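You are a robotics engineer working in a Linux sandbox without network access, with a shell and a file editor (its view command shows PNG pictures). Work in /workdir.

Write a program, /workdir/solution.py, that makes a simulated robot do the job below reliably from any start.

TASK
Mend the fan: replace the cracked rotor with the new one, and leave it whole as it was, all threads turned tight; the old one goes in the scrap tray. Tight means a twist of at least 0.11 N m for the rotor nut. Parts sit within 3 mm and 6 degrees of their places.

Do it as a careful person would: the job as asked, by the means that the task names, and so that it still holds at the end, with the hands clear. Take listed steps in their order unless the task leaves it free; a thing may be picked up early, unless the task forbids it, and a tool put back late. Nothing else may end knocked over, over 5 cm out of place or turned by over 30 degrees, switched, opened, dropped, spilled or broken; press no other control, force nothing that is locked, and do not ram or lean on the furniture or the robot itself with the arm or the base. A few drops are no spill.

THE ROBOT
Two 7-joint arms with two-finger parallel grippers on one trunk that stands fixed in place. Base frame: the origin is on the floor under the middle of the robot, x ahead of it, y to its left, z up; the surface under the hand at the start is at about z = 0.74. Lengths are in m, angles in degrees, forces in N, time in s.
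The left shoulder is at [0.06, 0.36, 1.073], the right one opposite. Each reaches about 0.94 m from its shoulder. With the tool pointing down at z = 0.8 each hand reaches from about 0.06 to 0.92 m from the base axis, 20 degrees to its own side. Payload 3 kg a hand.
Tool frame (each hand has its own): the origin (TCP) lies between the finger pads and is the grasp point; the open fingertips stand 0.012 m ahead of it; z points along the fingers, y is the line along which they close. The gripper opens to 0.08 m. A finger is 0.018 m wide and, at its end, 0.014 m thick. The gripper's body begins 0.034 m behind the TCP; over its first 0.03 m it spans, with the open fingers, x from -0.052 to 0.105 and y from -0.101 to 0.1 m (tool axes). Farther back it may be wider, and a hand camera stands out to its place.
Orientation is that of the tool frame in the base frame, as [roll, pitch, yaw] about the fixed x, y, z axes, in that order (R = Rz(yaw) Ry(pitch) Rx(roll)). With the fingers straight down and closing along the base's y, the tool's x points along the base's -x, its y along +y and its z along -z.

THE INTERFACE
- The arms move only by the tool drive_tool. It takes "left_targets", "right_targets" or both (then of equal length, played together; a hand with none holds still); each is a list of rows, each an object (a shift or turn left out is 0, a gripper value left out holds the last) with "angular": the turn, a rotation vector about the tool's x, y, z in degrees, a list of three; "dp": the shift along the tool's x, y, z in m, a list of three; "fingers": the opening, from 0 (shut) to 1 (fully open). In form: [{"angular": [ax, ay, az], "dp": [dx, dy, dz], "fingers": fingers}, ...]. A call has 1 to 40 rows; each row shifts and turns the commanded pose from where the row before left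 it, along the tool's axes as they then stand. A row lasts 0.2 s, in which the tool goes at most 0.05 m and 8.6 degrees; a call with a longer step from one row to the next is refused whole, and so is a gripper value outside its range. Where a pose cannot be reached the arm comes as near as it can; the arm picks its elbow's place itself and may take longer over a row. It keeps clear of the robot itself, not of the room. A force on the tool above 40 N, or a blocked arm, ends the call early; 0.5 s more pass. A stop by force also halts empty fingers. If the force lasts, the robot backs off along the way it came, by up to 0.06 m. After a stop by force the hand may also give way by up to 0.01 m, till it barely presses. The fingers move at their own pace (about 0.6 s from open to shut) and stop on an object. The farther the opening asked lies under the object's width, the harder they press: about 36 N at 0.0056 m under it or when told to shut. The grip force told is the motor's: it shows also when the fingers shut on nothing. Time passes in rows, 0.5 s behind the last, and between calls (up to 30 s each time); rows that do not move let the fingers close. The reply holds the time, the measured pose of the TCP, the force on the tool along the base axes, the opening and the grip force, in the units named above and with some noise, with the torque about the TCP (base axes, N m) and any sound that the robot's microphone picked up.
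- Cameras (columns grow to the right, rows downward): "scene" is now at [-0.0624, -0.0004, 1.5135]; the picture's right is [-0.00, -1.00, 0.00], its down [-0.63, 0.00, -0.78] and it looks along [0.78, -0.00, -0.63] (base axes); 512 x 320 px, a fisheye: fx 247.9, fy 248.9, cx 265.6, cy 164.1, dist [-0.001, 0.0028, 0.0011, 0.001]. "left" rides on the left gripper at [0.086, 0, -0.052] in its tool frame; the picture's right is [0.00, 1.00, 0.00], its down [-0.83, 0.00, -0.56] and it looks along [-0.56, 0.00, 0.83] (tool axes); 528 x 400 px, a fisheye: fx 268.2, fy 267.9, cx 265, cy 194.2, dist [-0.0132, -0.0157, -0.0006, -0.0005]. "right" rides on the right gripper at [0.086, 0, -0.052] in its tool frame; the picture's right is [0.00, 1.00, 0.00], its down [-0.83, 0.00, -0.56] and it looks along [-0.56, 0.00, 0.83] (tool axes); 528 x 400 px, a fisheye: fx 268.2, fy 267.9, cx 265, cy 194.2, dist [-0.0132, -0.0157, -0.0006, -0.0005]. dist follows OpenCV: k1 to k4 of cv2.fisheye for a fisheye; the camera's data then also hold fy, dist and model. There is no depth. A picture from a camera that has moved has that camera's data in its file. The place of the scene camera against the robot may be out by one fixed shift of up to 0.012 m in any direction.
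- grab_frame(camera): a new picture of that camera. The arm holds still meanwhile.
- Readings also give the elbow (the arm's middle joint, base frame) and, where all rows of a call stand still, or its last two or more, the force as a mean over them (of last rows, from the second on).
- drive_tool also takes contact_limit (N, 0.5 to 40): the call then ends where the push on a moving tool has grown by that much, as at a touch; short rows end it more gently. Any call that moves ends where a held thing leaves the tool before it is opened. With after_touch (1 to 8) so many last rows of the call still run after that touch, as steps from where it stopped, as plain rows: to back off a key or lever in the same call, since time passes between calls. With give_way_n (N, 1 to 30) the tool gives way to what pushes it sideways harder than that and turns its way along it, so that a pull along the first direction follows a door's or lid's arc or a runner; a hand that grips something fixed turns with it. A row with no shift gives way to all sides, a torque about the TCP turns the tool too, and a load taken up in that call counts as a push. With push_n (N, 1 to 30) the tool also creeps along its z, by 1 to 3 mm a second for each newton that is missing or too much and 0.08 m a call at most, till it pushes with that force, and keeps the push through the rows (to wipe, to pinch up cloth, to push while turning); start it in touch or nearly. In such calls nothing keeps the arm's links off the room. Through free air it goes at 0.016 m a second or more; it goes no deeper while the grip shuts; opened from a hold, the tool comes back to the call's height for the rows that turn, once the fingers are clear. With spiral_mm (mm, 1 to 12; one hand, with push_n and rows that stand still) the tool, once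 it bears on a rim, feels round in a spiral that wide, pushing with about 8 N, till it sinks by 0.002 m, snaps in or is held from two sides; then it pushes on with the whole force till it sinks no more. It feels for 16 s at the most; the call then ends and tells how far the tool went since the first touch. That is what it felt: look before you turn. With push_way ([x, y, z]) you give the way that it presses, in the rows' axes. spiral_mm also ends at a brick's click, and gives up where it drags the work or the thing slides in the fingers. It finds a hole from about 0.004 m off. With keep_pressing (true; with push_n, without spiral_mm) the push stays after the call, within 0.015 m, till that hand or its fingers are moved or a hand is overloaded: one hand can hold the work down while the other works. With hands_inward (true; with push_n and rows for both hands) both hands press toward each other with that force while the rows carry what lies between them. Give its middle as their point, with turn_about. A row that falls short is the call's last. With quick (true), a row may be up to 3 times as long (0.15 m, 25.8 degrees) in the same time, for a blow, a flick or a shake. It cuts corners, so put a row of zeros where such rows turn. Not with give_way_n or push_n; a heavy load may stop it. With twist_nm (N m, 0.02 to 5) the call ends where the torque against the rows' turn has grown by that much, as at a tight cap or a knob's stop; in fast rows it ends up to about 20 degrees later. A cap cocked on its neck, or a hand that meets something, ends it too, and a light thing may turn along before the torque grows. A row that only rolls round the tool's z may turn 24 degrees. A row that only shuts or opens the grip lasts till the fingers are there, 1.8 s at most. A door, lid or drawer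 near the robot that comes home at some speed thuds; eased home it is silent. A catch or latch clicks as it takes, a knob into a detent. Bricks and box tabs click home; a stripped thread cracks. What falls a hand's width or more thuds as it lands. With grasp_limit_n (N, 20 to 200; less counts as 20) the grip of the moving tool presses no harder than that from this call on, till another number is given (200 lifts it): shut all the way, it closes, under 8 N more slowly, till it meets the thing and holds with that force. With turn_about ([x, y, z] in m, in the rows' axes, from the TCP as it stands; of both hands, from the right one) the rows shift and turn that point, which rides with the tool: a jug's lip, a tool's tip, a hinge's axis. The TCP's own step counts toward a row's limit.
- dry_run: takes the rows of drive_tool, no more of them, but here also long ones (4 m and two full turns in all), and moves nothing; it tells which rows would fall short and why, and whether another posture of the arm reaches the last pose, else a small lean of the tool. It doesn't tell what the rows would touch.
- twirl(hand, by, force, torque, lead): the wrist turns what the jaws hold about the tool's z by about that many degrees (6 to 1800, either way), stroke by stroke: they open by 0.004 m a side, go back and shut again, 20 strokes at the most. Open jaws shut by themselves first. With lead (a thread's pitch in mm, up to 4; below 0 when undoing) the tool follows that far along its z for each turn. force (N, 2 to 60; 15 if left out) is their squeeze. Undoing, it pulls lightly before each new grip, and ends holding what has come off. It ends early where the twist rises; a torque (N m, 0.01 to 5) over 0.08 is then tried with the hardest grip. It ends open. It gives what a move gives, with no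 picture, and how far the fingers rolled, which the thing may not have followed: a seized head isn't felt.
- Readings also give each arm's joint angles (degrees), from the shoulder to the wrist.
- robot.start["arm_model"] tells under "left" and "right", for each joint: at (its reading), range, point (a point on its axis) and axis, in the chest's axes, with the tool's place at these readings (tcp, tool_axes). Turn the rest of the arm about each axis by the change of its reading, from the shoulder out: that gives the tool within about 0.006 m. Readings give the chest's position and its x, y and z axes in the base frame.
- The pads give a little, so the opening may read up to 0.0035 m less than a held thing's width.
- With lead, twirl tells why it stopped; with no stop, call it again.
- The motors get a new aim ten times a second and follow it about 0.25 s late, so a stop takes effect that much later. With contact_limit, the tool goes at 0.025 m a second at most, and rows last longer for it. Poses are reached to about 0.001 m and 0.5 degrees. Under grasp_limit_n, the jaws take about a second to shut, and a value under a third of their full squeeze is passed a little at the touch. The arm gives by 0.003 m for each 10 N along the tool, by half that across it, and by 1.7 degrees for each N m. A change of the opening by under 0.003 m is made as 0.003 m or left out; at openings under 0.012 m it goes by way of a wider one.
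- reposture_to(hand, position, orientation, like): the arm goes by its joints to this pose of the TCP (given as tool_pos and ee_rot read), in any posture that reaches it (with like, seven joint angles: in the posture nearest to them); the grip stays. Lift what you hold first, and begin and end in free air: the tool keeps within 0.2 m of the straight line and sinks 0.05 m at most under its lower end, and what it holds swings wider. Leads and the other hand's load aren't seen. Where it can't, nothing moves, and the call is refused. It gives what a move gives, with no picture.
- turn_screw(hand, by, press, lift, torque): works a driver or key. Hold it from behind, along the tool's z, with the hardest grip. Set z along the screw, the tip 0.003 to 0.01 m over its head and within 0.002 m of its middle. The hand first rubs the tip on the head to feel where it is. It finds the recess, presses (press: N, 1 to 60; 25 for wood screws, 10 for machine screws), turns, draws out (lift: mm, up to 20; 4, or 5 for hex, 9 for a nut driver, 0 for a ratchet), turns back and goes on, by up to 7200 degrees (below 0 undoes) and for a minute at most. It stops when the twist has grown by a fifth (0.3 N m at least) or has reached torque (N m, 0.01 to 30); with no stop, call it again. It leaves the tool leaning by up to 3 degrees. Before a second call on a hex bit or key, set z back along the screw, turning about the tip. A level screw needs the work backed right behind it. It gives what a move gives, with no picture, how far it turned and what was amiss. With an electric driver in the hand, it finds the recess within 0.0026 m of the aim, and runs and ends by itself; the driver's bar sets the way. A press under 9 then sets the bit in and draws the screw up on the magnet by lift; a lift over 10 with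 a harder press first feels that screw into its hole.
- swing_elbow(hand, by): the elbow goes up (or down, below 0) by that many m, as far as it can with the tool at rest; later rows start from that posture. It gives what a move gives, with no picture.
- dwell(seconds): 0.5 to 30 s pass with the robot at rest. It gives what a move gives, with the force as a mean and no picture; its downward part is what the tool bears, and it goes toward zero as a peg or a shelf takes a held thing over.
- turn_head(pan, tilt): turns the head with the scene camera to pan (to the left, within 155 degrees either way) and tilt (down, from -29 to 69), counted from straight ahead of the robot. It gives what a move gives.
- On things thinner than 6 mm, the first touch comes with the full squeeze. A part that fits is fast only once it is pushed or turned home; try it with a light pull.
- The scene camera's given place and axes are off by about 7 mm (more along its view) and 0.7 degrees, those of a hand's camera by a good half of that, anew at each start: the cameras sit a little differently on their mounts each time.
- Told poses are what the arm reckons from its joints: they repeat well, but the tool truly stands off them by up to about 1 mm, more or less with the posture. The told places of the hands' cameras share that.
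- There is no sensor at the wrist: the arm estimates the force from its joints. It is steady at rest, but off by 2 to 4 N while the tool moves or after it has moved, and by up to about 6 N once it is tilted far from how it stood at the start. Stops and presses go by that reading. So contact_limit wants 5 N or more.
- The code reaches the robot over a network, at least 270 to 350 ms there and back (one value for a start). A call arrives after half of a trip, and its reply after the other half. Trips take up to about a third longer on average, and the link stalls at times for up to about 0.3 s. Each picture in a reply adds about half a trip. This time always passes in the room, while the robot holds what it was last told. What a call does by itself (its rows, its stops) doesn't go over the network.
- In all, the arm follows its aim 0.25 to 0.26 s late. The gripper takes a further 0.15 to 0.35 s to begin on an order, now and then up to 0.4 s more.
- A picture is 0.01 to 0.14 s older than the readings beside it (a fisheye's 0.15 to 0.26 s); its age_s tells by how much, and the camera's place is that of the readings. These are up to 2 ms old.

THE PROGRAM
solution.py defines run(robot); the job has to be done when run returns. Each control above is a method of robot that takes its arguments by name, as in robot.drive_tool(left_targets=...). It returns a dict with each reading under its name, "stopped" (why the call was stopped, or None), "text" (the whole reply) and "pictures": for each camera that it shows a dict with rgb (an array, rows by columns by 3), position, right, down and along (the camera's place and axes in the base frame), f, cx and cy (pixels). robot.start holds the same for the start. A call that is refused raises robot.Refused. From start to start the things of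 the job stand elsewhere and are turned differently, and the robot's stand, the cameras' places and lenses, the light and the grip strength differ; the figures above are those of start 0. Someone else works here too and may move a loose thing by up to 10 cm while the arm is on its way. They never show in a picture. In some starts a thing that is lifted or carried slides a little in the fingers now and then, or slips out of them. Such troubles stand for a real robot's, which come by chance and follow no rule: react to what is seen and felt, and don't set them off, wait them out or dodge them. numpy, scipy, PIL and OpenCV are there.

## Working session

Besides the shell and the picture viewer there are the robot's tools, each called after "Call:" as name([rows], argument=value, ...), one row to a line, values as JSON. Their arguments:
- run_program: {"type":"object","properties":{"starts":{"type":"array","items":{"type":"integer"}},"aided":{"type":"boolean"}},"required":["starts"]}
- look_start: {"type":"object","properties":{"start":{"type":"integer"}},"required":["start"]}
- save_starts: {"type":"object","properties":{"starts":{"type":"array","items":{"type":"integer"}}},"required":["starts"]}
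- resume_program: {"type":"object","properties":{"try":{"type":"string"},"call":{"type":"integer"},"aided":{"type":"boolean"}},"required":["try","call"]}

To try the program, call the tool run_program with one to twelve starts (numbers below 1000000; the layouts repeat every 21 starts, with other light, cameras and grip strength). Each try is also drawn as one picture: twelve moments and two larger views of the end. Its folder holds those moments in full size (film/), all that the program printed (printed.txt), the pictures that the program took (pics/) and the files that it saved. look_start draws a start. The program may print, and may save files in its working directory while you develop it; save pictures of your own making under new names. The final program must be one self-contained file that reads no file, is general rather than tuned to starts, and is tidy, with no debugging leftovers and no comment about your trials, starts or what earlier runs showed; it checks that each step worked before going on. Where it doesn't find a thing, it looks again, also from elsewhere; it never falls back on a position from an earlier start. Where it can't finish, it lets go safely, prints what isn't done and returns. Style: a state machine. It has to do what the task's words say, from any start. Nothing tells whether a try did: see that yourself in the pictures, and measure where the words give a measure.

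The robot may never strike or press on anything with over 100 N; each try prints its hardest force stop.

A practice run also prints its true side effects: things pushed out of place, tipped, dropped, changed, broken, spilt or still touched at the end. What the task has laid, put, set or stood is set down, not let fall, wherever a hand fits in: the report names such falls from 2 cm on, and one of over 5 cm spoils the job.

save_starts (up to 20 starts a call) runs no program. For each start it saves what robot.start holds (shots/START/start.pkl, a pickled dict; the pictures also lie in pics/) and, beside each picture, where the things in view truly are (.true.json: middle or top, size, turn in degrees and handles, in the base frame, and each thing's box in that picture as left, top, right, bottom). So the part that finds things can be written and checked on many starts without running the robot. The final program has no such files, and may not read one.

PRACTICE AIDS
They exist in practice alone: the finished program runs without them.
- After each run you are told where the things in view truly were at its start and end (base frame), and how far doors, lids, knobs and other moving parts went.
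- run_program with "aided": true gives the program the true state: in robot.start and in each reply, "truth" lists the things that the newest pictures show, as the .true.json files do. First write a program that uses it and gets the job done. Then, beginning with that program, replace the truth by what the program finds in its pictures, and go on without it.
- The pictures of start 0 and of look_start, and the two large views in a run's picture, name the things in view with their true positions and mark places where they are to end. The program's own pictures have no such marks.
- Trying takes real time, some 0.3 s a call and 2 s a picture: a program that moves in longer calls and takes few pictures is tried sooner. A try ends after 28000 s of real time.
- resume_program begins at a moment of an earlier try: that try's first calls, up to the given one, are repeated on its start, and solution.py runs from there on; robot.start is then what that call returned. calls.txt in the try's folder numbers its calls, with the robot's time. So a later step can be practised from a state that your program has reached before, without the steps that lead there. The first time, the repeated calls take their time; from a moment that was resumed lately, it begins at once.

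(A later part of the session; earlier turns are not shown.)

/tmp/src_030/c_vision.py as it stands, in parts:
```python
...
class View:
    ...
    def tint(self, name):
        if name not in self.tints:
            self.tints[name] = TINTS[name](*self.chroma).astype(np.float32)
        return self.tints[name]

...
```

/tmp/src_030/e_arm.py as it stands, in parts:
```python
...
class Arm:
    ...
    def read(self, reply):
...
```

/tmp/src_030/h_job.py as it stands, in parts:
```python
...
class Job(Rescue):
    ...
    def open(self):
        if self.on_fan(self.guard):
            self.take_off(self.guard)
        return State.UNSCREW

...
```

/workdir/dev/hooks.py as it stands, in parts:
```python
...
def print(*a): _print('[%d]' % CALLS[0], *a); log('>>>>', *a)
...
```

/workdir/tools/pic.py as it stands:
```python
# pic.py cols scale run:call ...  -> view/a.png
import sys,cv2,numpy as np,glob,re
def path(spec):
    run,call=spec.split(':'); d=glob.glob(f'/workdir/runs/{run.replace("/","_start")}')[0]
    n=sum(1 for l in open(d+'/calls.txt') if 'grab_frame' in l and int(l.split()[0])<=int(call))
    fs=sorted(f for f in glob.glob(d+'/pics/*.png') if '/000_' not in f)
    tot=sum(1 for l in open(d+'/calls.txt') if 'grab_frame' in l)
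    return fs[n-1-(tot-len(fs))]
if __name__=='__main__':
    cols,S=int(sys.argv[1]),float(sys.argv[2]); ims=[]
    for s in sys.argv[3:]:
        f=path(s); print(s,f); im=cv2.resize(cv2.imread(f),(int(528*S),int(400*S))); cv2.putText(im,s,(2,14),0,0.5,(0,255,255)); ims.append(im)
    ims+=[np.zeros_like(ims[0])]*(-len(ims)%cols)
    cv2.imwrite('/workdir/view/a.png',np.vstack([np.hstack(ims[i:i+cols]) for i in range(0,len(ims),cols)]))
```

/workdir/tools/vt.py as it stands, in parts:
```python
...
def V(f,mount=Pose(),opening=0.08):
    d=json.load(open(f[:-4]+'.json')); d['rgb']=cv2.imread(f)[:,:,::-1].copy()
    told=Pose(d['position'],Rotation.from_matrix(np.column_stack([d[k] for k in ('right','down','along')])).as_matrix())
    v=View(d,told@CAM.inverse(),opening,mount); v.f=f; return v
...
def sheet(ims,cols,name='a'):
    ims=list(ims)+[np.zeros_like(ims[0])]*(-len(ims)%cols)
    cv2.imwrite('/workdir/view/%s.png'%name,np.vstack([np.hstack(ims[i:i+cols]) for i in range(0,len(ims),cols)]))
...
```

```bash
cd /workdir; cat src/f_bench.py
```

```text
# ---------------------------------------------------------------- handling things

@dataclass(eq=False)
class Thing:
    name: str
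    kind: Kind
    seat: Pose = None      # where it belongs, in the fan's frame
    pose: Pose = None      # where it was last seen or held
    astray: bool = False   # it may have fallen, and lie any way up
    done: bool = False     # it has been put where it is to stay

    def seen_at(self, pose):
        """Take a new pose, turned to the look-alike that is nearest to the old one."""
        if self.pose and self.kind.period:
            change = pose.yaw - self.pose.yaw
            pose = Pose(pose.p, pose.R @ spin(wrap(change, self.kind.period) - change))
        self.pose = pose


ALL_ROUND = range(0, 360, 15)
LEANS = (0, *(sign * lean for lean in (3, 6, 9, 12, 15, 18, 24, 30, 36, 42, 48) for sign in (1, -1)))
MILD_LEANS = [lean for lean in LEANS if abs(lean) <= 30]
# Places to look from for a missing thing, counted from the fan.
LOOKOUTS = {'left': [(-0.1, 0.15), (-0.1, -0.12), (0.0, 0.25), (-0.1, 0.42)],
            'right': [(-0.1, -0.35), (-0.12, -0.1), (0.02, -0.32), (-0.1, -0.52)]}


class Bench:
    """The things on the table, and the ways to find, pick up, set down and fit them."""

    CELL = 0.005

    def __init__(self, robot):
        self.setbacks = Setback, robot.Refused
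        self.left, self.right = Arm(robot, 'left'), Arm(robot, 'right')
        self.fan, self.tray = Thing('fan', SHUT_FAN), Thing('scrap tray', TRAY)
        self.clips = [Thing('clip', CLIP, Pose(stud + UP * CLIP_SEAT)) for stud in STUDS]
        self.guard = Thing('guard', GUARD, Pose(UP * GUARD_SEAT))
        self.nut = Thing('nut', NUT, Pose(UP * NUT_SEAT))
        self.old = Thing('cracked rotor', OLD_ROTOR, Pose(UP * ROTOR_SEAT))
        self.new = Thing('new rotor', NEW_ROTOR, Pose(UP * ROTOR_SEAT))
        self.things = [self.fan, self.tray, self.guard, self.nut, self.old, self.new, *self.clips]
        self.shaft = Thing('shaft', SHAFT, Pose(UP * ROTOR_SEAT))
        self.fan_home = Thing('place of the fan', SHUT_FAN)
        self.cells = grid((0.7, 0.15), 0.7, self.CELL)
        self.bare = np.zeros(self.cells.shape[:2], bool)

    def use(self, arm):
        """Clear the other arm out of the way."""
        other = self.right if arm is self.left else self.left
        if other.aim is not REST[other.side]:
            other.travel(REST[other.side], still=0)
        return arm

    def place_of(self, part):
        return self.fan.pose @ part.seat

    def on_table(self, thing):
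        return thing.pose is not None and thing.pose.p[2] < TABLE + 0.05

    def on_fan(self, thing):
        return thing.pose is not None and not (thing.astray or self.on_table(thing))

    def others(self, part):
        return [thing for thing in self.things if thing is not part and self.on_table(thing)]

    def where(self, thing):
        """A thing's pose; a part that sits on the fan has gone along with it."""
        return self.place_of(thing) if self.on_fan(thing) else thing.pose

    def obstacles(self, part):
        others = [thing for thing in self.things if thing is not part and thing.pose]
        return [column for thing in others for column in thing.kind.columns(self.where(thing))]

    def note_bare_table(self, view):
        self.bare |= cv2.blur(view.from_above('wood', self.cells, TABLE)[0], (3, 3)) > 0.6

    def claim(self, thing, poses):
        """Give a thing the first of the poses that is not a look-alike's; True if there is one."""
        twins = [other for other in self.things if other.kind is thing.kind and other is not thing and not other.astray]
        taken = [(self.where(twin).p, 0.014) for twin in twins]
        if thing is self.nut:
            taken.append((self.guard.pose.p, 0.1))
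        for pose in poses:
            if all(np.linalg.norm(pose.p - point) > radius for point, radius in taken):
                thing.seen_at(pose)
                return True
        return False

    def spot(self, view, thing, radius, z=None):
        """Look in a view for a thing standing within radius of where it was; True if it is there."""
        expected = thing.pose or Pose(view.tool.p)
        expected = upright(expected.p, z or expected.p[2], expected.yaw)
        return self.claim(thing, [pose.at(expected.p[2]) for pose in find(view, thing.kind, expected, radius)])

    def lookouts(self, *arms):
        centre = self.fan.pose.p if self.fan.pose else WITHIN_BOTH + (0.12, 0, 0)
        return [centre + (x, y, 0) for arm in arms for x, y in LOOKOUTS[arm.side]]

    def locate(self, arm, thing):
        """Look for a thing where it was, and then from other places over the table."""
        self.use(arm)
        thing.pose = self.where(thing)
        lookouts = (arm.look_at(place, CRUISE + 0.08) for place in self.lookouts(arm))
        while True:
            if thing.pose:
                view = arm.look_at(thing.pose.p)
                self.note_bare_table(view)
                if self.spot(view, thing, 0.02) or self.spot(view, thing, 0.2, TABLE):
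                    return view
            if not any(self.spot(view, thing, 0.45, TABLE) for view in lookouts):
                thing.astray = thing.seat is not None and thing.pose is not None
                raise Setback(f'the {thing.name} is not to be seen')

    def calibrate(self, arm, thing):
        if arm.mount is None:
            self.locate(arm, thing)
            for view in arm.calibrate(thing):
                self.note_bare_table(view)

    def follow_fan(self, view):
        pose, match, _ = fit([view], self.fan.kind.shape, self.fan.pose, STANDING)
        if match > 0.5:
            self.fan.pose = pose
        return match > 0.5

    def costs(self, arm, poses, part, barely=False):
        """How awkward each tool pose is for handling a part; infinite if out of reach or obstructed."""
        stand = postures(arm.side, poses)
        balls = stand.balls(forearm_radius=0.075)[:, :-2]
        room = clearance(balls, self.obstacles(part))
        overhang = (balls[..., 0] + balls[..., 3]).max(axis=1) - stand.p[:, 0]
        lean = np.degrees(np.arccos(np.clip(-stand.R[:, 2, 2], -1, 1)))
        stretch = np.maximum(stand.span - 0.698, 0)
        cost = lean + 0.02 * np.abs(stand.roll) + 30 * overhang + 1500 * stretch - 400 * np.minimum(room, 0.025)
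        above = Posture(arm.side, stand.p + UP * 0.05, stand.R)
        possible = stand.reachable(barely) & above.reachable(barely) & (room > (0.003 if barely else 0.006))
        return np.where(possible, cost, np.inf)

    def easiest(self, arm, poses, part, barely=False):
        costs = self.costs(arm, poses, part, barely) if poses else []
        return poses[np.argmin(costs)] if np.isfinite(costs).any() else None

    def grip_on(self, arm, part, point, leans=(0,), yaws=ALL_ROUND):
        """The easiest grip on a part that stands at a point, or None."""
        turns = [attitude(yaw, lean) for lean in leans for yaw in yaws]
        return self.easiest(arm, [Pose(point + UP * (part.kind.grip - 0.012 + tip_depth(R)), R) for R in turns], part)

    def leans_at(self, arm, part, point, yaws=ALL_ROUND):
        """The leans of the hand with which it can stand a part at a point."""
        return [lean for lean in MILD_LEANS if self.grip_on(arm, part, point, [lean], yaws)]

    def obtain(self, arm, part, leans=(0,), turns=ALL_ROUND):
        """Pick a part up with the hand at one of the given turns from it; if need be, move it nearer first."""
        for _ in range(3):
            self.locate(arm, part)
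            grip = self.grip_on(arm, part, part.pose.p, leans, [part.pose.yaw + turn for turn in turns])
            if grip:
                return self.pick(arm, part, grip)
            self.ferry(part, arm, leans)
        raise Setback(f'the {part.name} is out of reach')

    def handiest(self, part):
        """The arm that can grip a part with the least lean, or None."""
        grips = {arm: self.grip_on(arm, part, part.pose.p, LEANS) for arm in (self.left, self.right)}
        return min(filter(grips.get, grips), key=lambda arm: grips[arm].R[2, 2], default=None)

    def ferry(self, part, taker, leans=(0,)):
        """Move a part to where an arm can take it, unless it lies there already."""
        if not self.grip_on(taker, part, part.pose.p, leans):
            self.shift(part)

    def shift(self, part):
        """Pick a part off the table with whichever arm can, and park it anew."""
        if not self.handiest(part):
            self.make_way(part)
        arm = self.handiest(part) or self.left
        self.calibrate(arm, part)
        self.locate(arm, part)
        grip = self.grip_on(arm, part, part.pose.p, LEANS)
        if not grip:
            raise Setback(f'the {part.name} is out of reach')
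        self.pick(arm, part, grip)
        self.park(arm)

    def pick(self, arm, part, grip):
        expected = part.pose.p
        arm.travel(grip + UP * 0.04, width=part.kind.width + 0.022)
        if not self.spot(arm.look(), part, 0.015):
            raise Setback(f'the {part.name} is no longer where it was')
        grip = grip + (part.pose.p - expected)
        arm.settle(grip + UP * 0.02)
        if arm.sink(grip.p[2], step=0.004) > 0.003:
            part.astray = True
            raise Setback(f'the fingers did not get round the {part.name}')
        self.grasp(arm, part)
        arm.take(part)
        arm.check_hold(GRIPPED)
        arm.move(arm.aim + UP * (0.02 if self.on_table(part) else 0.045), step=0.005)
        away = (part.pose.p - self.fan.pose.p) * [1, 1, 0]
        overlap = part.kind.radius + self.fan.kind.radius - np.linalg.norm(away)
        if expected[2] < TABLE + 0.01 and overlap > 0:
            arm.move(arm.within_reach(arm.aim + unit(away) * overlap), step=0.01)

    def grasp(self, arm, part, width=None):
        width = width or part.kind.width
        arm.jaws(0)
        if not arm.grips(width):
            arm.jaws(width + 0.012)
            part.astray = True
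            raise Setback(f'the fingers missed the {part.name}')

    def propped(self, arm, tilt):
        """The tool pose that has the load touch down at the origin, tilted so that the hand leans less."""
        tool = arm.hold.inverse()
        turn = Pose(R=rotation(tilt * unit(np.cross(UP, tool.R @ (0.01, 0, 1)))))
        return turn @ tool + UP * -turn(arm.load.kind.hull)[:, 2].min()

    def carrying(self, arm, point, z, yaws=ALL_ROUND, tilt=0):
        """The easiest tool pose that stands the load at a point, or None."""
        tool = self.propped(arm, tilt)
        return self.easiest(arm, [upright(point, z, yaw) @ tool for yaw in yaws], arm.load, barely=True)

    def free_spots(self, part, near):
        """Places on the bare table with room for a part, the nearest to a point first."""
        bare = cv2.morphologyEx(self.bare.astype(np.uint8), cv2.MORPH_CLOSE, np.ones((7, 7), np.uint8))
        room = cv2.distanceTransform(bare, cv2.DIST_L2, 5)[::4, ::4] * self.CELL
        spots = self.cells[::4, ::4][room > max(part.kind.radius + 0.012, 0.06)] + UP * TABLE
        for thing in self.others(part) + [self.fan_home] * (part is not self.fan):
            least = max(part.kind.radius + thing.kind.radius + 0.015, 0.058)
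            spots = spots[np.linalg.norm((spots - thing.pose.p)[:, :2], axis=1) > least]
        return spots[np.linalg.norm((spots - near)[:, :2], axis=1).argsort()]

    def park(self, arm):
        """Set the load down on the table, if possible where the arm that needs it next can take it up again."""
        part = arm.load
        takers = (self.right, self.left) if part is self.old else (self.left, self.right)
        if part in (self.old, self.new):
            offset = (-0.12, -0.22, 0)
        else:
            offset = (-0.04, 0.46 if part is self.guard else 0.25, 0)
        spots = self.free_spots(part, self.fan.pose.p + offset)
        tilts = [tilt for tilt in range(0, 181, 10) if abs(self.propped(arm, tilt).R[2, 1]) < 0.15]
        for tilt, taker, reach in itertools.product(tilts, takers, (0.74, 0.82)):
            handy = [spot for spot in spots if max(apart(spot, SHOULDER[one.side]) for one in (arm, taker)) < reach]
            for spot in handy[:150]:
                tool = self.carrying(arm, spot, TABLE, tilt=tilt)
                if tool and self.grip_on(taker, part, spot + polar(0.01, outward(taker.side, spot))):
                    return self.set_down(arm, tool, tilt)
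        raise Setback(f'there is no room for the {part.name}')

    def set_down(self, arm, tool, tilt=0):
        part, place = arm.load, tool @ self.propped(arm, tilt).inverse()
        arm.travel(tool + UP * 0.035)
        arm.check_hold()
        tool = place @ self.propped(arm, tilt)
        arm.feel(tool + UP * 0.008, step=0.004)
        if arm.sink(tool.p[2], beyond=0.012, step=0.0015) > 0.007:
            arm.move(tool + UP * 0.05, step=0.01)
            self.bare &= np.linalg.norm((self.cells - place.p)[..., :2], axis=-1) > 0.03
            raise Setback(f'the {part.name} met something on its way down')
        arm.release(away=(0.02 + part.kind.radius) * -tool.R[:, 2] if tilt else UP * 0.03)
        part.pose, part.astray = upright(part.pose.p, place.p[2], part.pose.yaw), part.astray or tilt > 0

    def free_hands(self):
        """Set down what is carried, and let go of anything else."""
        for arm in (self.right, self.left):
            if arm.load:
                self.park(self.use(arm))
            elif arm.squeeze > 5 and arm.opening > 0.001:
                arm.release()

    def reach_round(self, clip):
        """Put the left fingers round a clip; gives the right hand's way to just over the guard."""
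        left, columns = self.left, SHUT_FAN.columns(self.fan.pose)
        for grip, holds in plan_pulls(self.fan.pose.p, clip.pose.p, columns):
            left.travel(grip + UP * 0.045, width=CLIP.width + 0.011, still=1)
            left.aim = left.pose
            if left.feel(grip, step=0.004) and left.pose.p[2] > grip.p[2] + 0.003:
                raise Setback('the fingers did not get round a clip')
            for hold in holds:
                way = plan_approach(grip, hold + UP * 0.01, columns)
                if self.right.can_go(*way, hold):
                    return way
        centre = self.fan.pose.p
        for spot in self.free_spots(self.fan, centre + 0.035 * unit(WITHIN_BOTH - centre))[:1]:
            self.carry_fan(Pose(spot, self.fan.pose.R))
        raise Setback('the fan stood too far off for both hands')

    def pull_off(self, clip):
        """Pull a clip off its stud while the right hand holds the fan down."""
        left, right = self.left, self.right
        self.locate(left, self.fan)
        clip.pose = self.place_of(clip)
        far, near, hover = self.reach_round(clip)
        self.grasp(left, clip)
        grip, hold = left.aim, left.pose.inverse() @ clip.pose
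        try:
            right.move(far, near, width=0)
            right.move(hover, step=0.015, still=1)
            right.bear_down(hover + UP * -0.01, 28, stride=0.008)
            for rise in (0.012, 0.004, 0.004):
                left.move(left.aim + UP * rise, step=0.001)
                if left.grips(CLIP.width) and left.pose.p[2] > left.aim.p[2] - 0.002:
                    clip.pose = left.pose @ hold
                    left.take(clip)
                    return
            raise Setback('a clip did not come off')
        finally:
            if not left.load:
                left.move(grip if left.grips(CLIP.width) else left.aim, step=0.003)
                left.jaws(CLIP.width + 0.011)
            if apart(right.aim.p, hover.p) < 0.03:
                right.move(hover, step=0.005)
                right.move(near, far, REST['right'])

    def take_off(self, part):
        """Take a clip, the guard or a rotor off the fan, and park it."""
        arm, part.done = self.left, False
        if part.kind is CLIP:
            self.pull_off(part)
        elif part is self.guard:
            self.fan.kind = OPEN_FAN
            self.obtain(arm, part, turns=(-60, 60, 180))
        else:
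            if part is self.old and self.grip_on(self.right, part, self.where(part).p, MILD_LEANS):
                arm = self.right
            self.obtain(arm, part, MILD_LEANS)
        self.park(arm)

    def topmost(self):
        return next(filter(self.on_fan, (*self.clips, self.guard, self.nut, self.new, self.old)), self.shaft)

    def fan_handle(self):
        """The part by which the fan can be lifted, or None while something sits loosely on it."""
        if all(map(self.on_fan, self.clips)):
            return self.guard
        return self.topmost() if self.topmost() in (self.nut, self.shaft) else None

    def carry_fan(self, place):
        """Lift the fan just clear of the table and set it down at a place; pushed from above, it would tip."""
        arm, handle = self.left, self.fan_handle()
        self.locate(arm, self.fan)
        yaws = bearing(place.p - self.fan.pose.p) + np.array([-90, 90])
        grip = handle and self.grip_on(arm, handle, self.place_of(handle).p, yaws=yaws)
        if grip is None:
            raise Setback('the fan offers no firm grip')
        arm.travel(grip + UP * 0.03, width=handle.kind.width + 0.022, still=0)
        arm.feel(grip, step=0.004)
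        self.grasp(arm, handle)
        there = place @ self.fan.pose.inverse() @ grip
        arm.move(grip + UP * 0.009, step=0.002)
        arm.move(there + UP * 0.009, step=0.005)
        arm.move(there, step=0.002)
        arm.release()
        self.fan.pose = place
        self.locate(arm, self.fan)

    def place_aside(self, part):
        """The nearest place for the fan at which it does not keep the left hand from a part."""
        here = self.fan.pose
        for spot in self.free_spots(self.fan, here.p)[:250]:
            self.fan.pose = here + (spot - here.p) * 0.8
            grip = self.grip_on(self.left, part, part.pose.at(TABLE).p, LEANS)
            self.fan.pose = here
            if grip and apart(spot, SHOULDER['left']) < 0.76 and apart(spot, here.p) > 0.02:
                return Pose(spot, here.R)
        raise Setback(f'the {part.name} is out of reach')

    def make_way(self, part):
        """Move the fan aside, so that a part behind it or under it can be reached."""
        place, loose = self.place_aside(part), not self.fan_handle()
        while not self.fan_handle():
            self.take_off(self.topmost())
            place = self.place_aside(part)
        self.carry_fan(place)
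        if loose:
            raise Setback(f'loose parts had to come off, to move the fan away from the {part.name}')

    def clear_round_fan(self):
        """Take away what lies too close to the fan or on its place, and put the fan back there."""
        for part in filter(self.on_table, (self.guard, self.old, *self.clips)):
            distance = min(apart(part.pose.p, fan.pose.p) for fan in (self.fan, self.fan_home))
            if distance < part.kind.radius + self.fan.kind.radius + 0.005:
                self.shift(part)
        self.put_fan_back()

    def put_fan_back(self):
        home, now = self.fan_home.pose, self.fan.pose
        if home and self.fan_handle() and (apart(home.p, now.p) > 0.02 or abs(wrap(home.yaw - now.yaw)) > 12):
            self.carry_fan(home)

    def thread_on(self, part, top, yaws, short=0.0):
        """Lower the held part over the shaft or studs that end at `top`, to `short` above its seat.

        A deep fit is found by feeling round; a shallow one by trying again a little to each side.
        """
        arm, place = self.left, self.place_of(part)
        rise = top - part.seat.p[2]
        tool = self.carrying(arm, place.p, place.p[2], yaws)
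        if tool is None:
            raise Setback(f'the place for the {part.name} is out of reach')
        place = upright(place.p, place.p[2], (tool @ arm.hold).yaw)
        arm.travel(tool + UP * (rise + 0.03))
        shallow = rise - short < 0.005
        for offset in (np.zeros(3), *ring(0.0016, 0, 6 if shallow else 0)):
            arm.check_hold(SLID)
            tool = place @ arm.hold.inverse() + offset
            home = tool.p[2] + short
            arm.settle(tool + UP * (rise + 0.003))
            if arm.sink(home, beyond=0.012) > 0.0035 and not shallow:
                arm.seek()
            if -0.007 < arm.pose.p[2] - home < (0.0018 if shallow else 0.0035):
                return
            arm.move(arm.aim.at(tool.p[2] + rise + 0.03), step=0.005, still=2)
        part.astray = True
        raise Setback(f'the {part.name} did not come to its seat')
```

```bash
cd /workdir; python3 tools/pic.py 3 1.0 030/138:137 030/138:142 030/138:148 030/138:150 030/138:154 030/138:160
```

```text
030/138:137 /workdir/runs/030_start138/pics/170_left.png
030/138:142 /workdir/runs/030_start138/pics/176_left.png
030/138:148 /workdir/runs/030_start138/pics/182_left.png
030/138:150 /workdir/runs/030_start138/pics/184_left.png
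030/138:154 /workdir/runs/030_start138/pics/189_left.png
030/138:160 /workdir/runs/030_start138/pics/195_left.png
```

View /workdir/view/a.png

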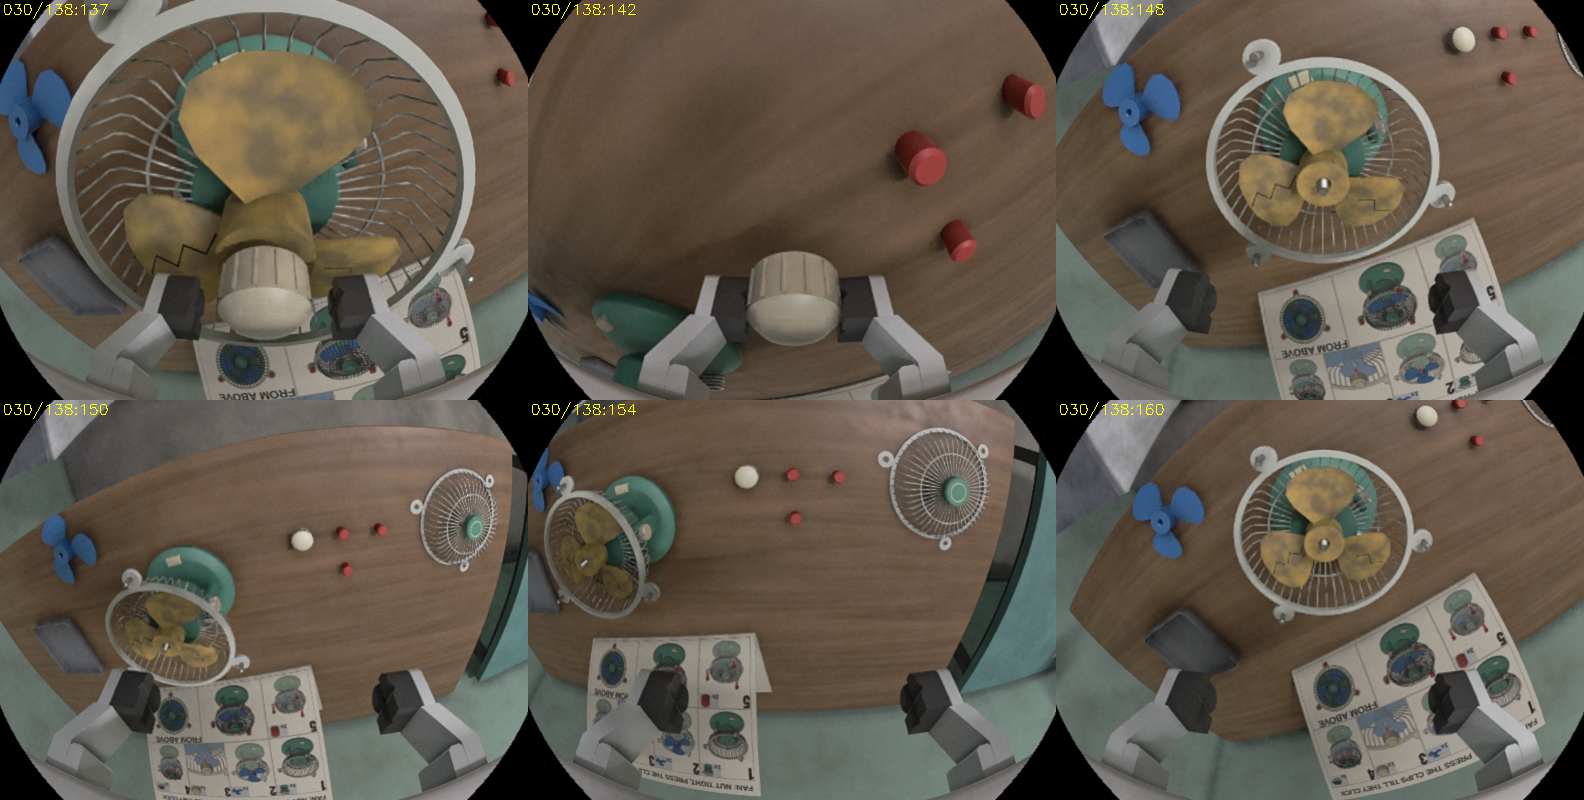

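```bash
cd /workdir; cat > tools/t20.py <<'E'
exec(open('/workdir/tools/vt.py').read())
ims=[]
for s in sys.argv[1:]:
    v=V(picpath(s))
    rgb=v.picture['rgb'].astype(np.float32); h,w=rgb.shape[:2]
    print(s,np.median(rgb[-16:, np.r_[w // 5:w * 3 // 10, w * 7 // 10:w * 4 // 5]].reshape(-1,3),axis=0))
    ims.append(v.picture['rgb'][:,:,::-1].copy())
    for t in ('ochre','wood'):
        ims.append(cv2.cvtColor((v.tint(t)*255).astype(np.uint8),cv2.COLOR_GRAY2BGR))
sheet(ims,3)
E
python3 tools/t20.py 030/138:148 030/138:160 030/138:154
```

```text
030/138:148 [102. 109. 102.]
030/138:160 [ 99. 109. 102.]
030/138:154 [100. 108. 101.]
```

View /workdir/view/a.png

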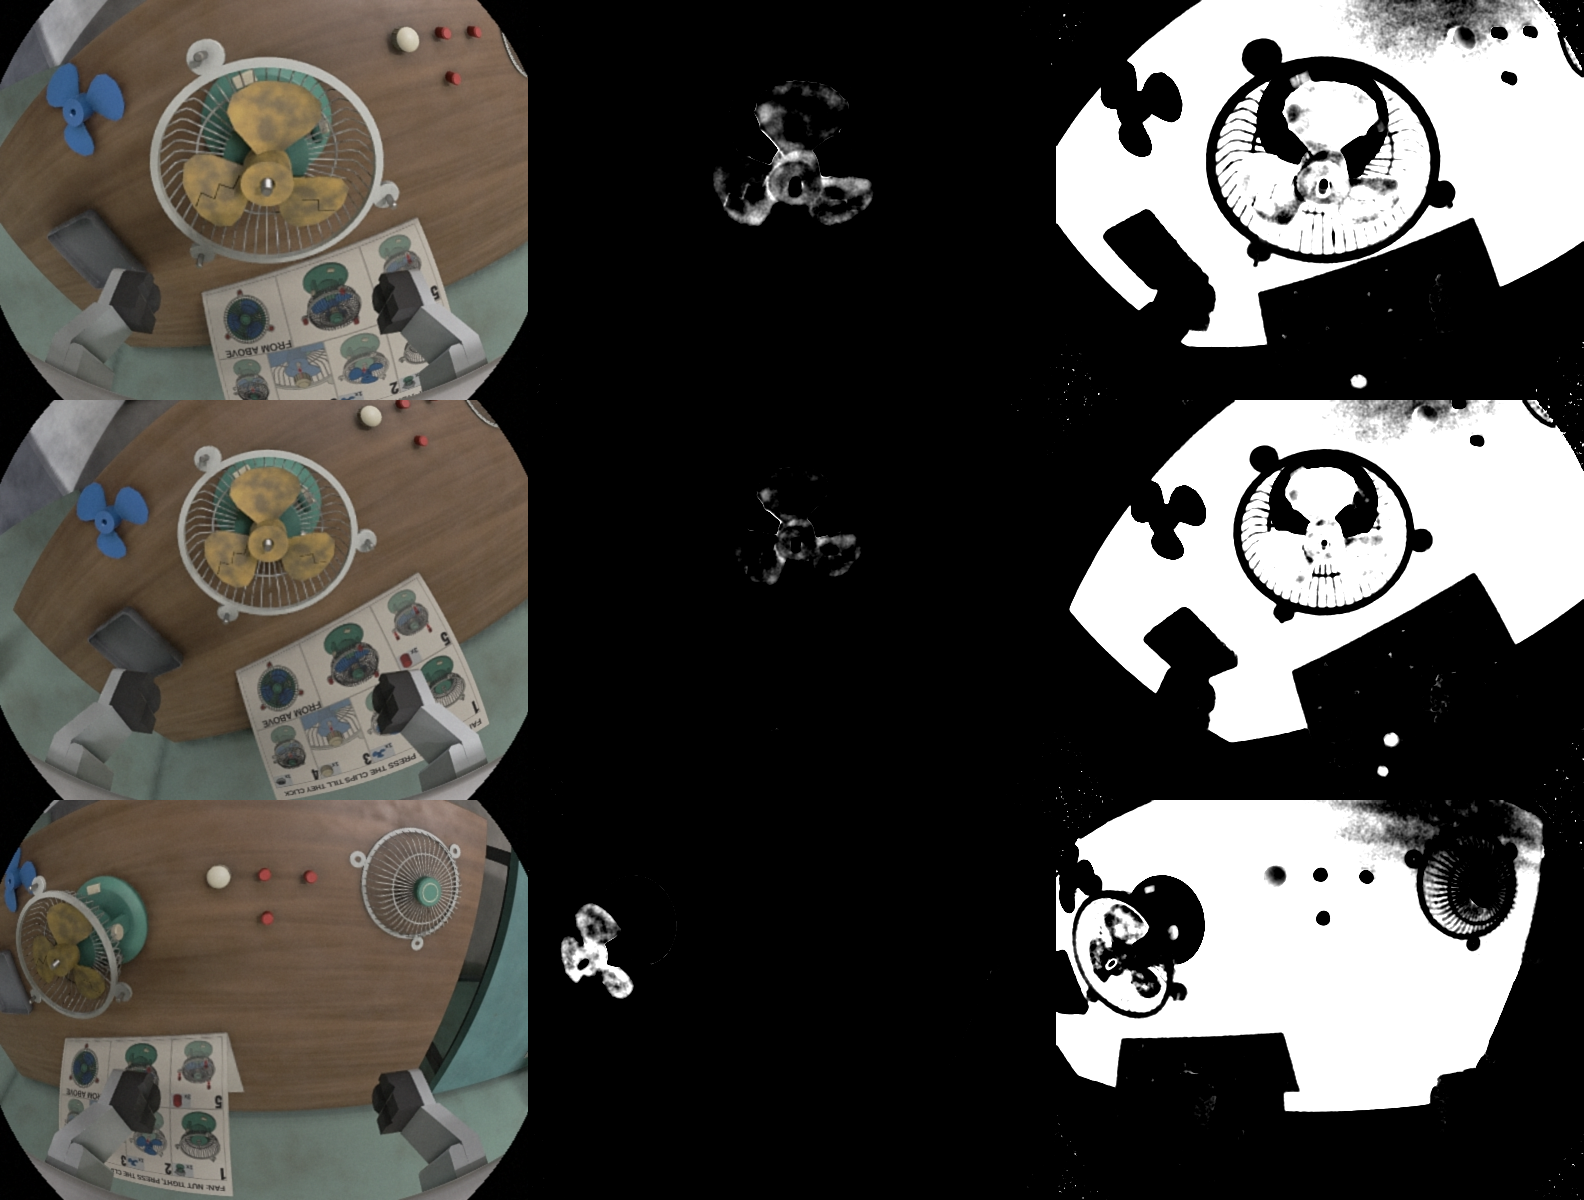

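```bash
cd /workdir; ls runs | cut -d_ -f1 | uniq -c | tr '\n' ';'; echo; ls shots | tr '\n' ' '; echo; cat tools/t19.py | head -60; nproc; free -g | head -2; df -h /workdir | tail -1
```

```text
      1 003;      1 004;      1 005;      1 006;      1 007;      1 008;      1 009;      1 010;      1 011;      1 012;      1 013;      1 014;      1 015;      1 016;      1 017;      4 018;     12 019;     12 020;     12 021;     12 022;      3 023;     12 024;     12 025;      1 026;     12 027;     12 028;      1 029;     12 030;
0 1 10 11 12 13 14 15 16 17 18 19 2 20 21 22 23 24 25 26 27 28 29 3 30 31 32 33 34 35 36 37 38 39 4 5 6 7 8 9 
# planning of stand_up for upside-down rotors
exec(open('/workdir/tools/t16.py').read().split('for n in sys.argv')[0])
for n in sys.argv[1:]:
    r,j=upto(n,State.MOUNT); f=j.fan.pose.p
    for off,yaw in (((-0.05,-0.15),20),((0.05,-0.2),70),((-0.12,-0.25),50),((-0.15,-0.08),100),((-0.1,-0.2),0)):
        j.new.pose=Pose([f[0]+off[0],f[1]+off[1],0.768],spin(yaw)@rotation([180,0,0])); j.new.astray=True; t=time.time(); j.fan.pose=j.fan_home.pose
        try: j.stand_up(j.new)
        except Setback as e: print(e)
        print('fan',(j.fan.pose.p-f)[:2],'cpu %.0f'%(time.time()-t)); r.m=[]
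2
               total        used        free      shared  buff/cache   available
Mem:               3           0           3           0           0           3
/dev/vda        252G  5.2G   76G   7% /
```

```bash
cd /workdir; cat src/e_arm.py; cat src/g_rescue.py
```

```text
# ---------------------------------------------------------------- the arms

class Setback(Exception):
    """A step did not work; it may on another try."""


class Knock(Setback):
    """An arm ran into something."""


class Arm:
    """One arm: its readings, the pose that it was last sent to, and what it holds."""

    def __init__(self, robot, side):
        self.robot, self.side = robot, side
        self.mount = self.load = self.hold = self.held_width = None
        self.snapped = False
        self.read(robot.start)
        self.aim = self.pose

    def read(self, reply):
        def own(name):
            return reply[f'{self.side}_{name}']
        self.pose = Pose(own('tool_pos'), Rotation.from_euler('xyz', own('ee_rot'), degrees=True).as_matrix())
        self.force, self.torque = np.array(own('force')), own('moment')[2]
        self.opening, self.squeeze, self.roll = own('opening'), own('grasp_force'), own('joint angles')[6]
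        self.stopped, self.text = reply.get('stopped') or '', reply.get('text') or ''
        self.snapped |= 'snap' in self.text

    def play(self, rows, **limits):
        """Drive the rows; True if all of them ran."""
        for first in range(0, len(rows), 40):
            self.read(self.robot.drive_tool(**{f'{self.side}_targets': rows[first:first + 40]}, **limits))
            if self.stopped or 'out of reach' in self.text:
                return False
        return True

    def rows(self, targets, step):
        poses = [self.aim] + route(self.side, self.aim, targets, step, roll=self.roll)
        changes = [before.inverse() @ after for before, after in zip(poses, poses[1:])]
        return [{'dp': change.p.tolist(), 'angular': Rotation.from_matrix(change.R).as_rotvec(degrees=True).tolist()}
                for change in changes]

    def can_go(self, *targets):
        rows = self.rows(targets, 0.04)
        return len(rows) <= 40 and 'fall short' not in self.robot.dry_run(**{f'{self.side}_targets': rows})['text']

    def grips(self, width):
        return abs(self.opening - width) < 0.0035

    def mind_load(self):
        part = self.load
        if part is None:
            return
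        part.pose = self.pose @ self.hold
        if self.opening < self.held_width - 0.004:
            part.astray, self.load, self.aim = True, None, self.pose
            raise Setback(f'the {part.name} slipped out of the fingers')

    def halted(self):
        reason = self.stopped or 'out of reach'
        self.read(self.robot.dwell(seconds=0.8))
        self.aim = self.pose
        self.mind_load()
        raise (Knock if 'force' in reason else Setback)(f'the {self.side} arm stopped: {reason}')

    def move(self, *targets, width=None, step=0.04, still=0):
        rows = self.rows(targets, step)
        if width is not None:
            rows[len(rows) // 2]['fingers'] = width / 0.08
        if not self.play(rows + [{}] * still):
            self.halted()
        self.aim = targets[-1]
        self.mind_load()

    def within_reach(self, pose):
        posture = Posture(self.side, pose.p, pose.R)
        return pose + unit((SHOULDER[self.side] - pose.p) * [1, 1, 0]) * 1.1 * max(0, posture.span - 0.7)

    def travel(self, target, width=None, still=2):
        """Go to a pose by way of a height that clears everything on the table."""
        near = apart(self.aim.p, target.p) < 0.015 and np.trace(self.aim.R.T @ target.R) > 2.95
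        height = CRUISE + 0.15 * (1 + max(self.aim.R[2, 2], target.R[2, 2]))
        overhead = [self.within_reach(pose.at(max(pose.p[2], height))) for pose in (self.aim, target)]
        self.move(*([] if near else overhead), target, width=width, still=still)
        if still and np.linalg.norm(self.pose.p - target.p) > 0.0035:
            self.aim = self.pose

    def settle(self, target):
        """Go to a nearby pose, taking out the level error that the readings show."""
        for _ in range(4):
            self.aim = self.aim + 0.6 * (self.pose.p - self.aim.p)
            self.feel(target, limit=10, step=0.005)
            if apart(self.pose.p, target.p) < 0.0006:
                break

    def feel(self, target, limit=6, step=0.002):
        """Move straight toward a pose till something is touched; True if something was."""
        if self.play(self.rows([target], step), contact_limit=limit):
            self.aim = target
        elif 'as much as was asked' in self.stopped:
            way = unit(target.p - self.aim.p)
            self.aim = self.aim + way * (way @ (self.pose.p - self.aim.p))
        else:
            self.halted()
        self.mind_load()
        return bool(self.stopped)

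    def sink(self, z, beyond=0.0, step=0.002):
        """Go down to height z, or up to `beyond` lower, yielding to side pushes; gives how far above z it ends."""
        for _ in range(5):
            before = self.pose.p[2]
            if not self.feel(self.aim.at(z - beyond), step=step):
                break
            if self.pose.p[2] < z + 0.002 or self.pose.p[2] > before - 0.0007:
                break
            self.move(self.aim + 1.5 * (self.pose.p - self.aim.p) * [1, 1, 0])
        return self.pose.p[2] - z

    def seek(self):
        """Feel round in a spiral till the load slips on."""
        self.play([{}] * 10, push_n=8, spiral_mm=3)
        self.aim = self.pose
        self.mind_load()

    def bear_down(self, target, force, stride):
        """Touch down at about a pose, and press straight down till the force is reached or something snaps home."""
        idle, self.snapped = self.force, False
        if not self.feel(target + UP * -0.012, limit=7):
            raise Setback(f'the {self.side} hand met nothing to press on')
        for _ in range(8):
            push = self.force - idle
            if push[2] > force - 2 or self.snapped:
                break
            self.move(self.aim + [*push[:2] * 0.0002, max(-stride, (push[2] - force) * 0.0005)], step=0.0015)

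    def jaws(self, width):
        self.play([{'fingers': width / 0.08}])

    def take(self, part):
        self.load, self.hold, self.held_width = part, self.pose.inverse() @ part.pose, self.opening
        self.hold.p[1] -= self.hold(UP * part.kind.height / 2)[1]

    def check_hold(self, slack=GRIPPED + SLID):
        """See how the load sits in the fingers."""
        hold, match, _ = fit([self.look().in_tool_frame()], self.load.kind.shape, self.hold, slack)
        if match > 0.4:
            self.hold = hold
        self.mind_load()

    def release(self, margin=0.012, away=UP * 0.03):
        self.mind_load()
        self.load = None
        self.jaws(min(0.08, self.opening + margin))
        self.move(self.aim + away, step=0.015)

    def twirl(self, by, force, **options):
        self.load, lead = None, math.copysign(THREAD_PITCH_MM, by)
        self.read(self.robot.twirl(hand=self.side, by=by, force=force, lead=lead, **options))
        self.aim = self.pose

    def look(self):
        return View(self.robot.grab_frame(camera=self.side)['pictures'][self.side], self.pose, self.opening, self.mount)

    def look_at(self, point, z=CRUISE + 0.02, turn=0):
        yaw = outward(self.side, point) + turn
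        self.travel(self.within_reach(Pose(point - polar(0.025, yaw), attitude(yaw)).at(z)), width=0.08)
        return self.look()

    def look_round(self, point, z=CRUISE + 0.01):
        return [self.look_at(point, z + rise, turn * SIGN[self.side])
                for turn, rise in ((75, 0), (-10, 0.05), (-95, -0.01), (-180, 0.02))]

    def calibrate(self, thing):
        """Find how the camera sits on the hand, by looking at one thing from all round."""
        views = self.look_round(thing.pose.p)
        pose, match, mount = find_mount(views, thing.kind, thing.pose)
        if match < 0.6:
            raise Setback(f'the views of the {thing.name} do not agree')
        thing.pose, self.mount = pose, mount
        return views


# ---------------------------------------------------------------- fallen parts

class Rescue(Bench):
    """The ways to get back a part that has slipped out of the fingers."""

    def recover(self):
        for part in self.things:
            for _ in range(5):
                if part.astray:
                    self.search(part)
                    part.astray = not self.stands_properly(part)
                if part.astray:
                    self.stand_up(part)
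            if part.astray:
                raise Setback(f'the {part.name} does not stand upright')

    def sighted_arms(self):
        return [arm for arm in (self.left, self.right) if arm.mount]

    def nearer_arm(self, point):
        return self.use(min(self.sighted_arms(), key=lambda arm: apart(point, SHOULDER[arm.side])))

    def search(self, part):
        """Look from all round at where a part fell, then at other places, and at last at the part from close by."""
        places = [part.pose.p, *self.lookouts(self.left, self.right)]
        for place in sorted(places, key=lambda place: apart(place, places[0])):
            views = self.nearer_arm(place).look_round(place, CRUISE + 0.04)
            if self.spot_tumbled(views, part, place, 0.25):
                views = self.close_views(self.nearer_arm(part.pose.p), part)
                if self.spot_tumbled(views, part, part.pose.p, 0.025):
                    return
        part.pose = Pose(places[0])
        raise Setback(f'the {part.name} is lost')

    def spot_tumbled(self, views, part, near, radius):
        """Look in the views for a part that rests, any way up, on the table or on something on it."""
        def rests(pose):
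            points = pose(part.kind.hull)
            return clearance(np.column_stack([points, np.zeros(len(points))]), self.obstacles(part)) < 0.018

        return self.claim(part, filter(rests, find_tumbled(views, part.kind, near, radius)))

    def close_views(self, arm, part):
        views = []
        top = part.pose(part.kind.hull)[:, 2].max()
        for quarter in (75, -15, -105, -180):
            yaw = outward(arm.side, part.pose.p) + quarter * SIGN[arm.side]
            poses = [Pose(part.pose.p - polar(0.015, yaw + turn), attitude(yaw + turn)).at(top + rise)
                     for rise in np.arange(0.025 + part.kind.radius / 3, 0.25, 0.025) for turn in (0, -25, 25)]
            room = self.finger_room(poses, [0.08] * len(poses), part)
            free = np.isfinite(self.costs(arm, poses, part)) & (room > 0.012)
            if free.any():
                arm.travel(poses[free.argmax()], width=0.08)
            views.append(arm.look() if free.any() else arm.look_at(part.pose.p, turn=quarter * SIGN[arm.side] / 2))
        return views

    def finger_room(self, poses, openings, part):
        balls = [[(*pose((0, side * (opening / 2 + y), z)), 0.009)
                  for side in (-1, 1) for y, z in ((0.007, 0.003), (0.013, -0.016))]
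                 for pose, opening in zip(poses, openings)]
        return clearance(np.array(balls), self.obstacles(part))

    def stands_properly(self, part):
        """Whether a part stands upright on the table, in the tray or on its seat."""
        pose, seat = part.pose, self.place_of(part)
        if apart(pose.p, seat.p) < 0.003:
            z, play = seat.p[2], 0.01 if part is self.nut else 0.003
        else:
            z, play = TRAY_FLOOR if apart(pose.p, self.tray.pose.p) < 0.08 else TABLE, 0.003
        if pose.tilt > (25 if part.kind.small else 4) or abs(pose.p[2] - z) > play:
            return False
        part.pose = upright(pose.p, z, pose.yaw)
        return True

    @staticmethod
    def tumbled_grips(kind, pose):
        """Grips on a part that lies anyhow: the tool's pose, the width held, and how far it is from the usual grip."""
        frame = spin(bearing(pose.R[:, 2])) @ rotation([0, pose.tilt, 0])
        across = [(frame @ attitude(yaw, lean), kind.width, abs(lean))
                  for yaw in ALL_ROUND for lean in range(-180, 180, 6)]
        if kind.small:
            endwise = [(attitude(bearing(pose.R[:, 2]) + turn, lean), kind.height - 0.001, 200)
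                       for turn in (-90, 90) for lean in LEANS if abs(pose.tilt - 90) < 20]
            floor = max(TABLE, pose(kind.hull)[:, 2].min())
            return [(Pose(pose(UP * 0.0095), R).at(floor + lift + tip_depth(R)), width, skew + 2000 * lift)
                    for R, width, skew in across + endwise if R[2, 2] < -0.6 and abs(R[2, 1]) < 0.1
                    for lift in np.linspace(0.002, kind.radius - 0.002, 3)]
        grips = [(Pose(pose(UP * (kind.grip - 0.012 + tip_depth(frame.T @ R))), R), width, skew)
                 for R, width, skew in across if R[2, 2] < -0.6 and skew < 40]
        by_ear = [(pose @ Pose(point, attitude(bearing(point), -skew, roll)), width, 100 + skew)
                  for point, width in kind.ears for skew in range(0, 181, 6) for roll in (0, 180)]
        return grips + [grip for grip in by_ear if grip[0].R[2, 2] < -0.4]

    def stand_up(self, part):
        """Pick a part up as it lies, and set it on the table as nearly upright as the hand allows."""
        choices = self.tumbled_grips(part.kind, part.pose)
        if not choices:
            raise Setback(f'the {part.name} offers no grip')
        grips, widths, skews = zip(*choices)
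        room = self.finger_room(grips, np.add(widths, 0.012), part)
        cramped = np.where(room > -0.003, -3000 * np.minimum(room, 0.004), np.inf)
        costs = {arm: 0.3 * self.costs(arm, grips, part, barely=True) + skews + cramped for arm in self.sighted_arms()}
        arm = min(costs, key=lambda arm: costs[arm].min() + 60 * apart(part.pose.p, SHOULDER[arm.side]))
        if not np.isfinite(costs[arm].min()):
            return self.uncover(part)
        grip, width = grips[costs[arm].argmin()], widths[costs[arm].argmin()]
        self.use(arm).travel(grip + 0.035 * unit(UP - grip.R[2, 1] * grip.R[:, 1]), width=width + 0.012)
        arm.feel(grip)
        self.grasp(arm, part, width)
        arm.take(part)
        if arm.feel(arm.aim + UP * 0.05, limit=9, step=0.004):
            arm.release()
            raise Setback(f'the {part.name} is caught')
        arm.check_hold()
        self.park(arm)

    def uncover(self, part):
        """Take away what keeps the fingers from a part: the rotor if it lies in the fan, or else the fan."""
        if self.on_table(part):
            self.make_way(part)
        elif self.topmost() in (self.old, self.new):
            self.take_off(self.topmost())
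        else:
            raise Setback(f'the fingers cannot get at the {part.name}')
```

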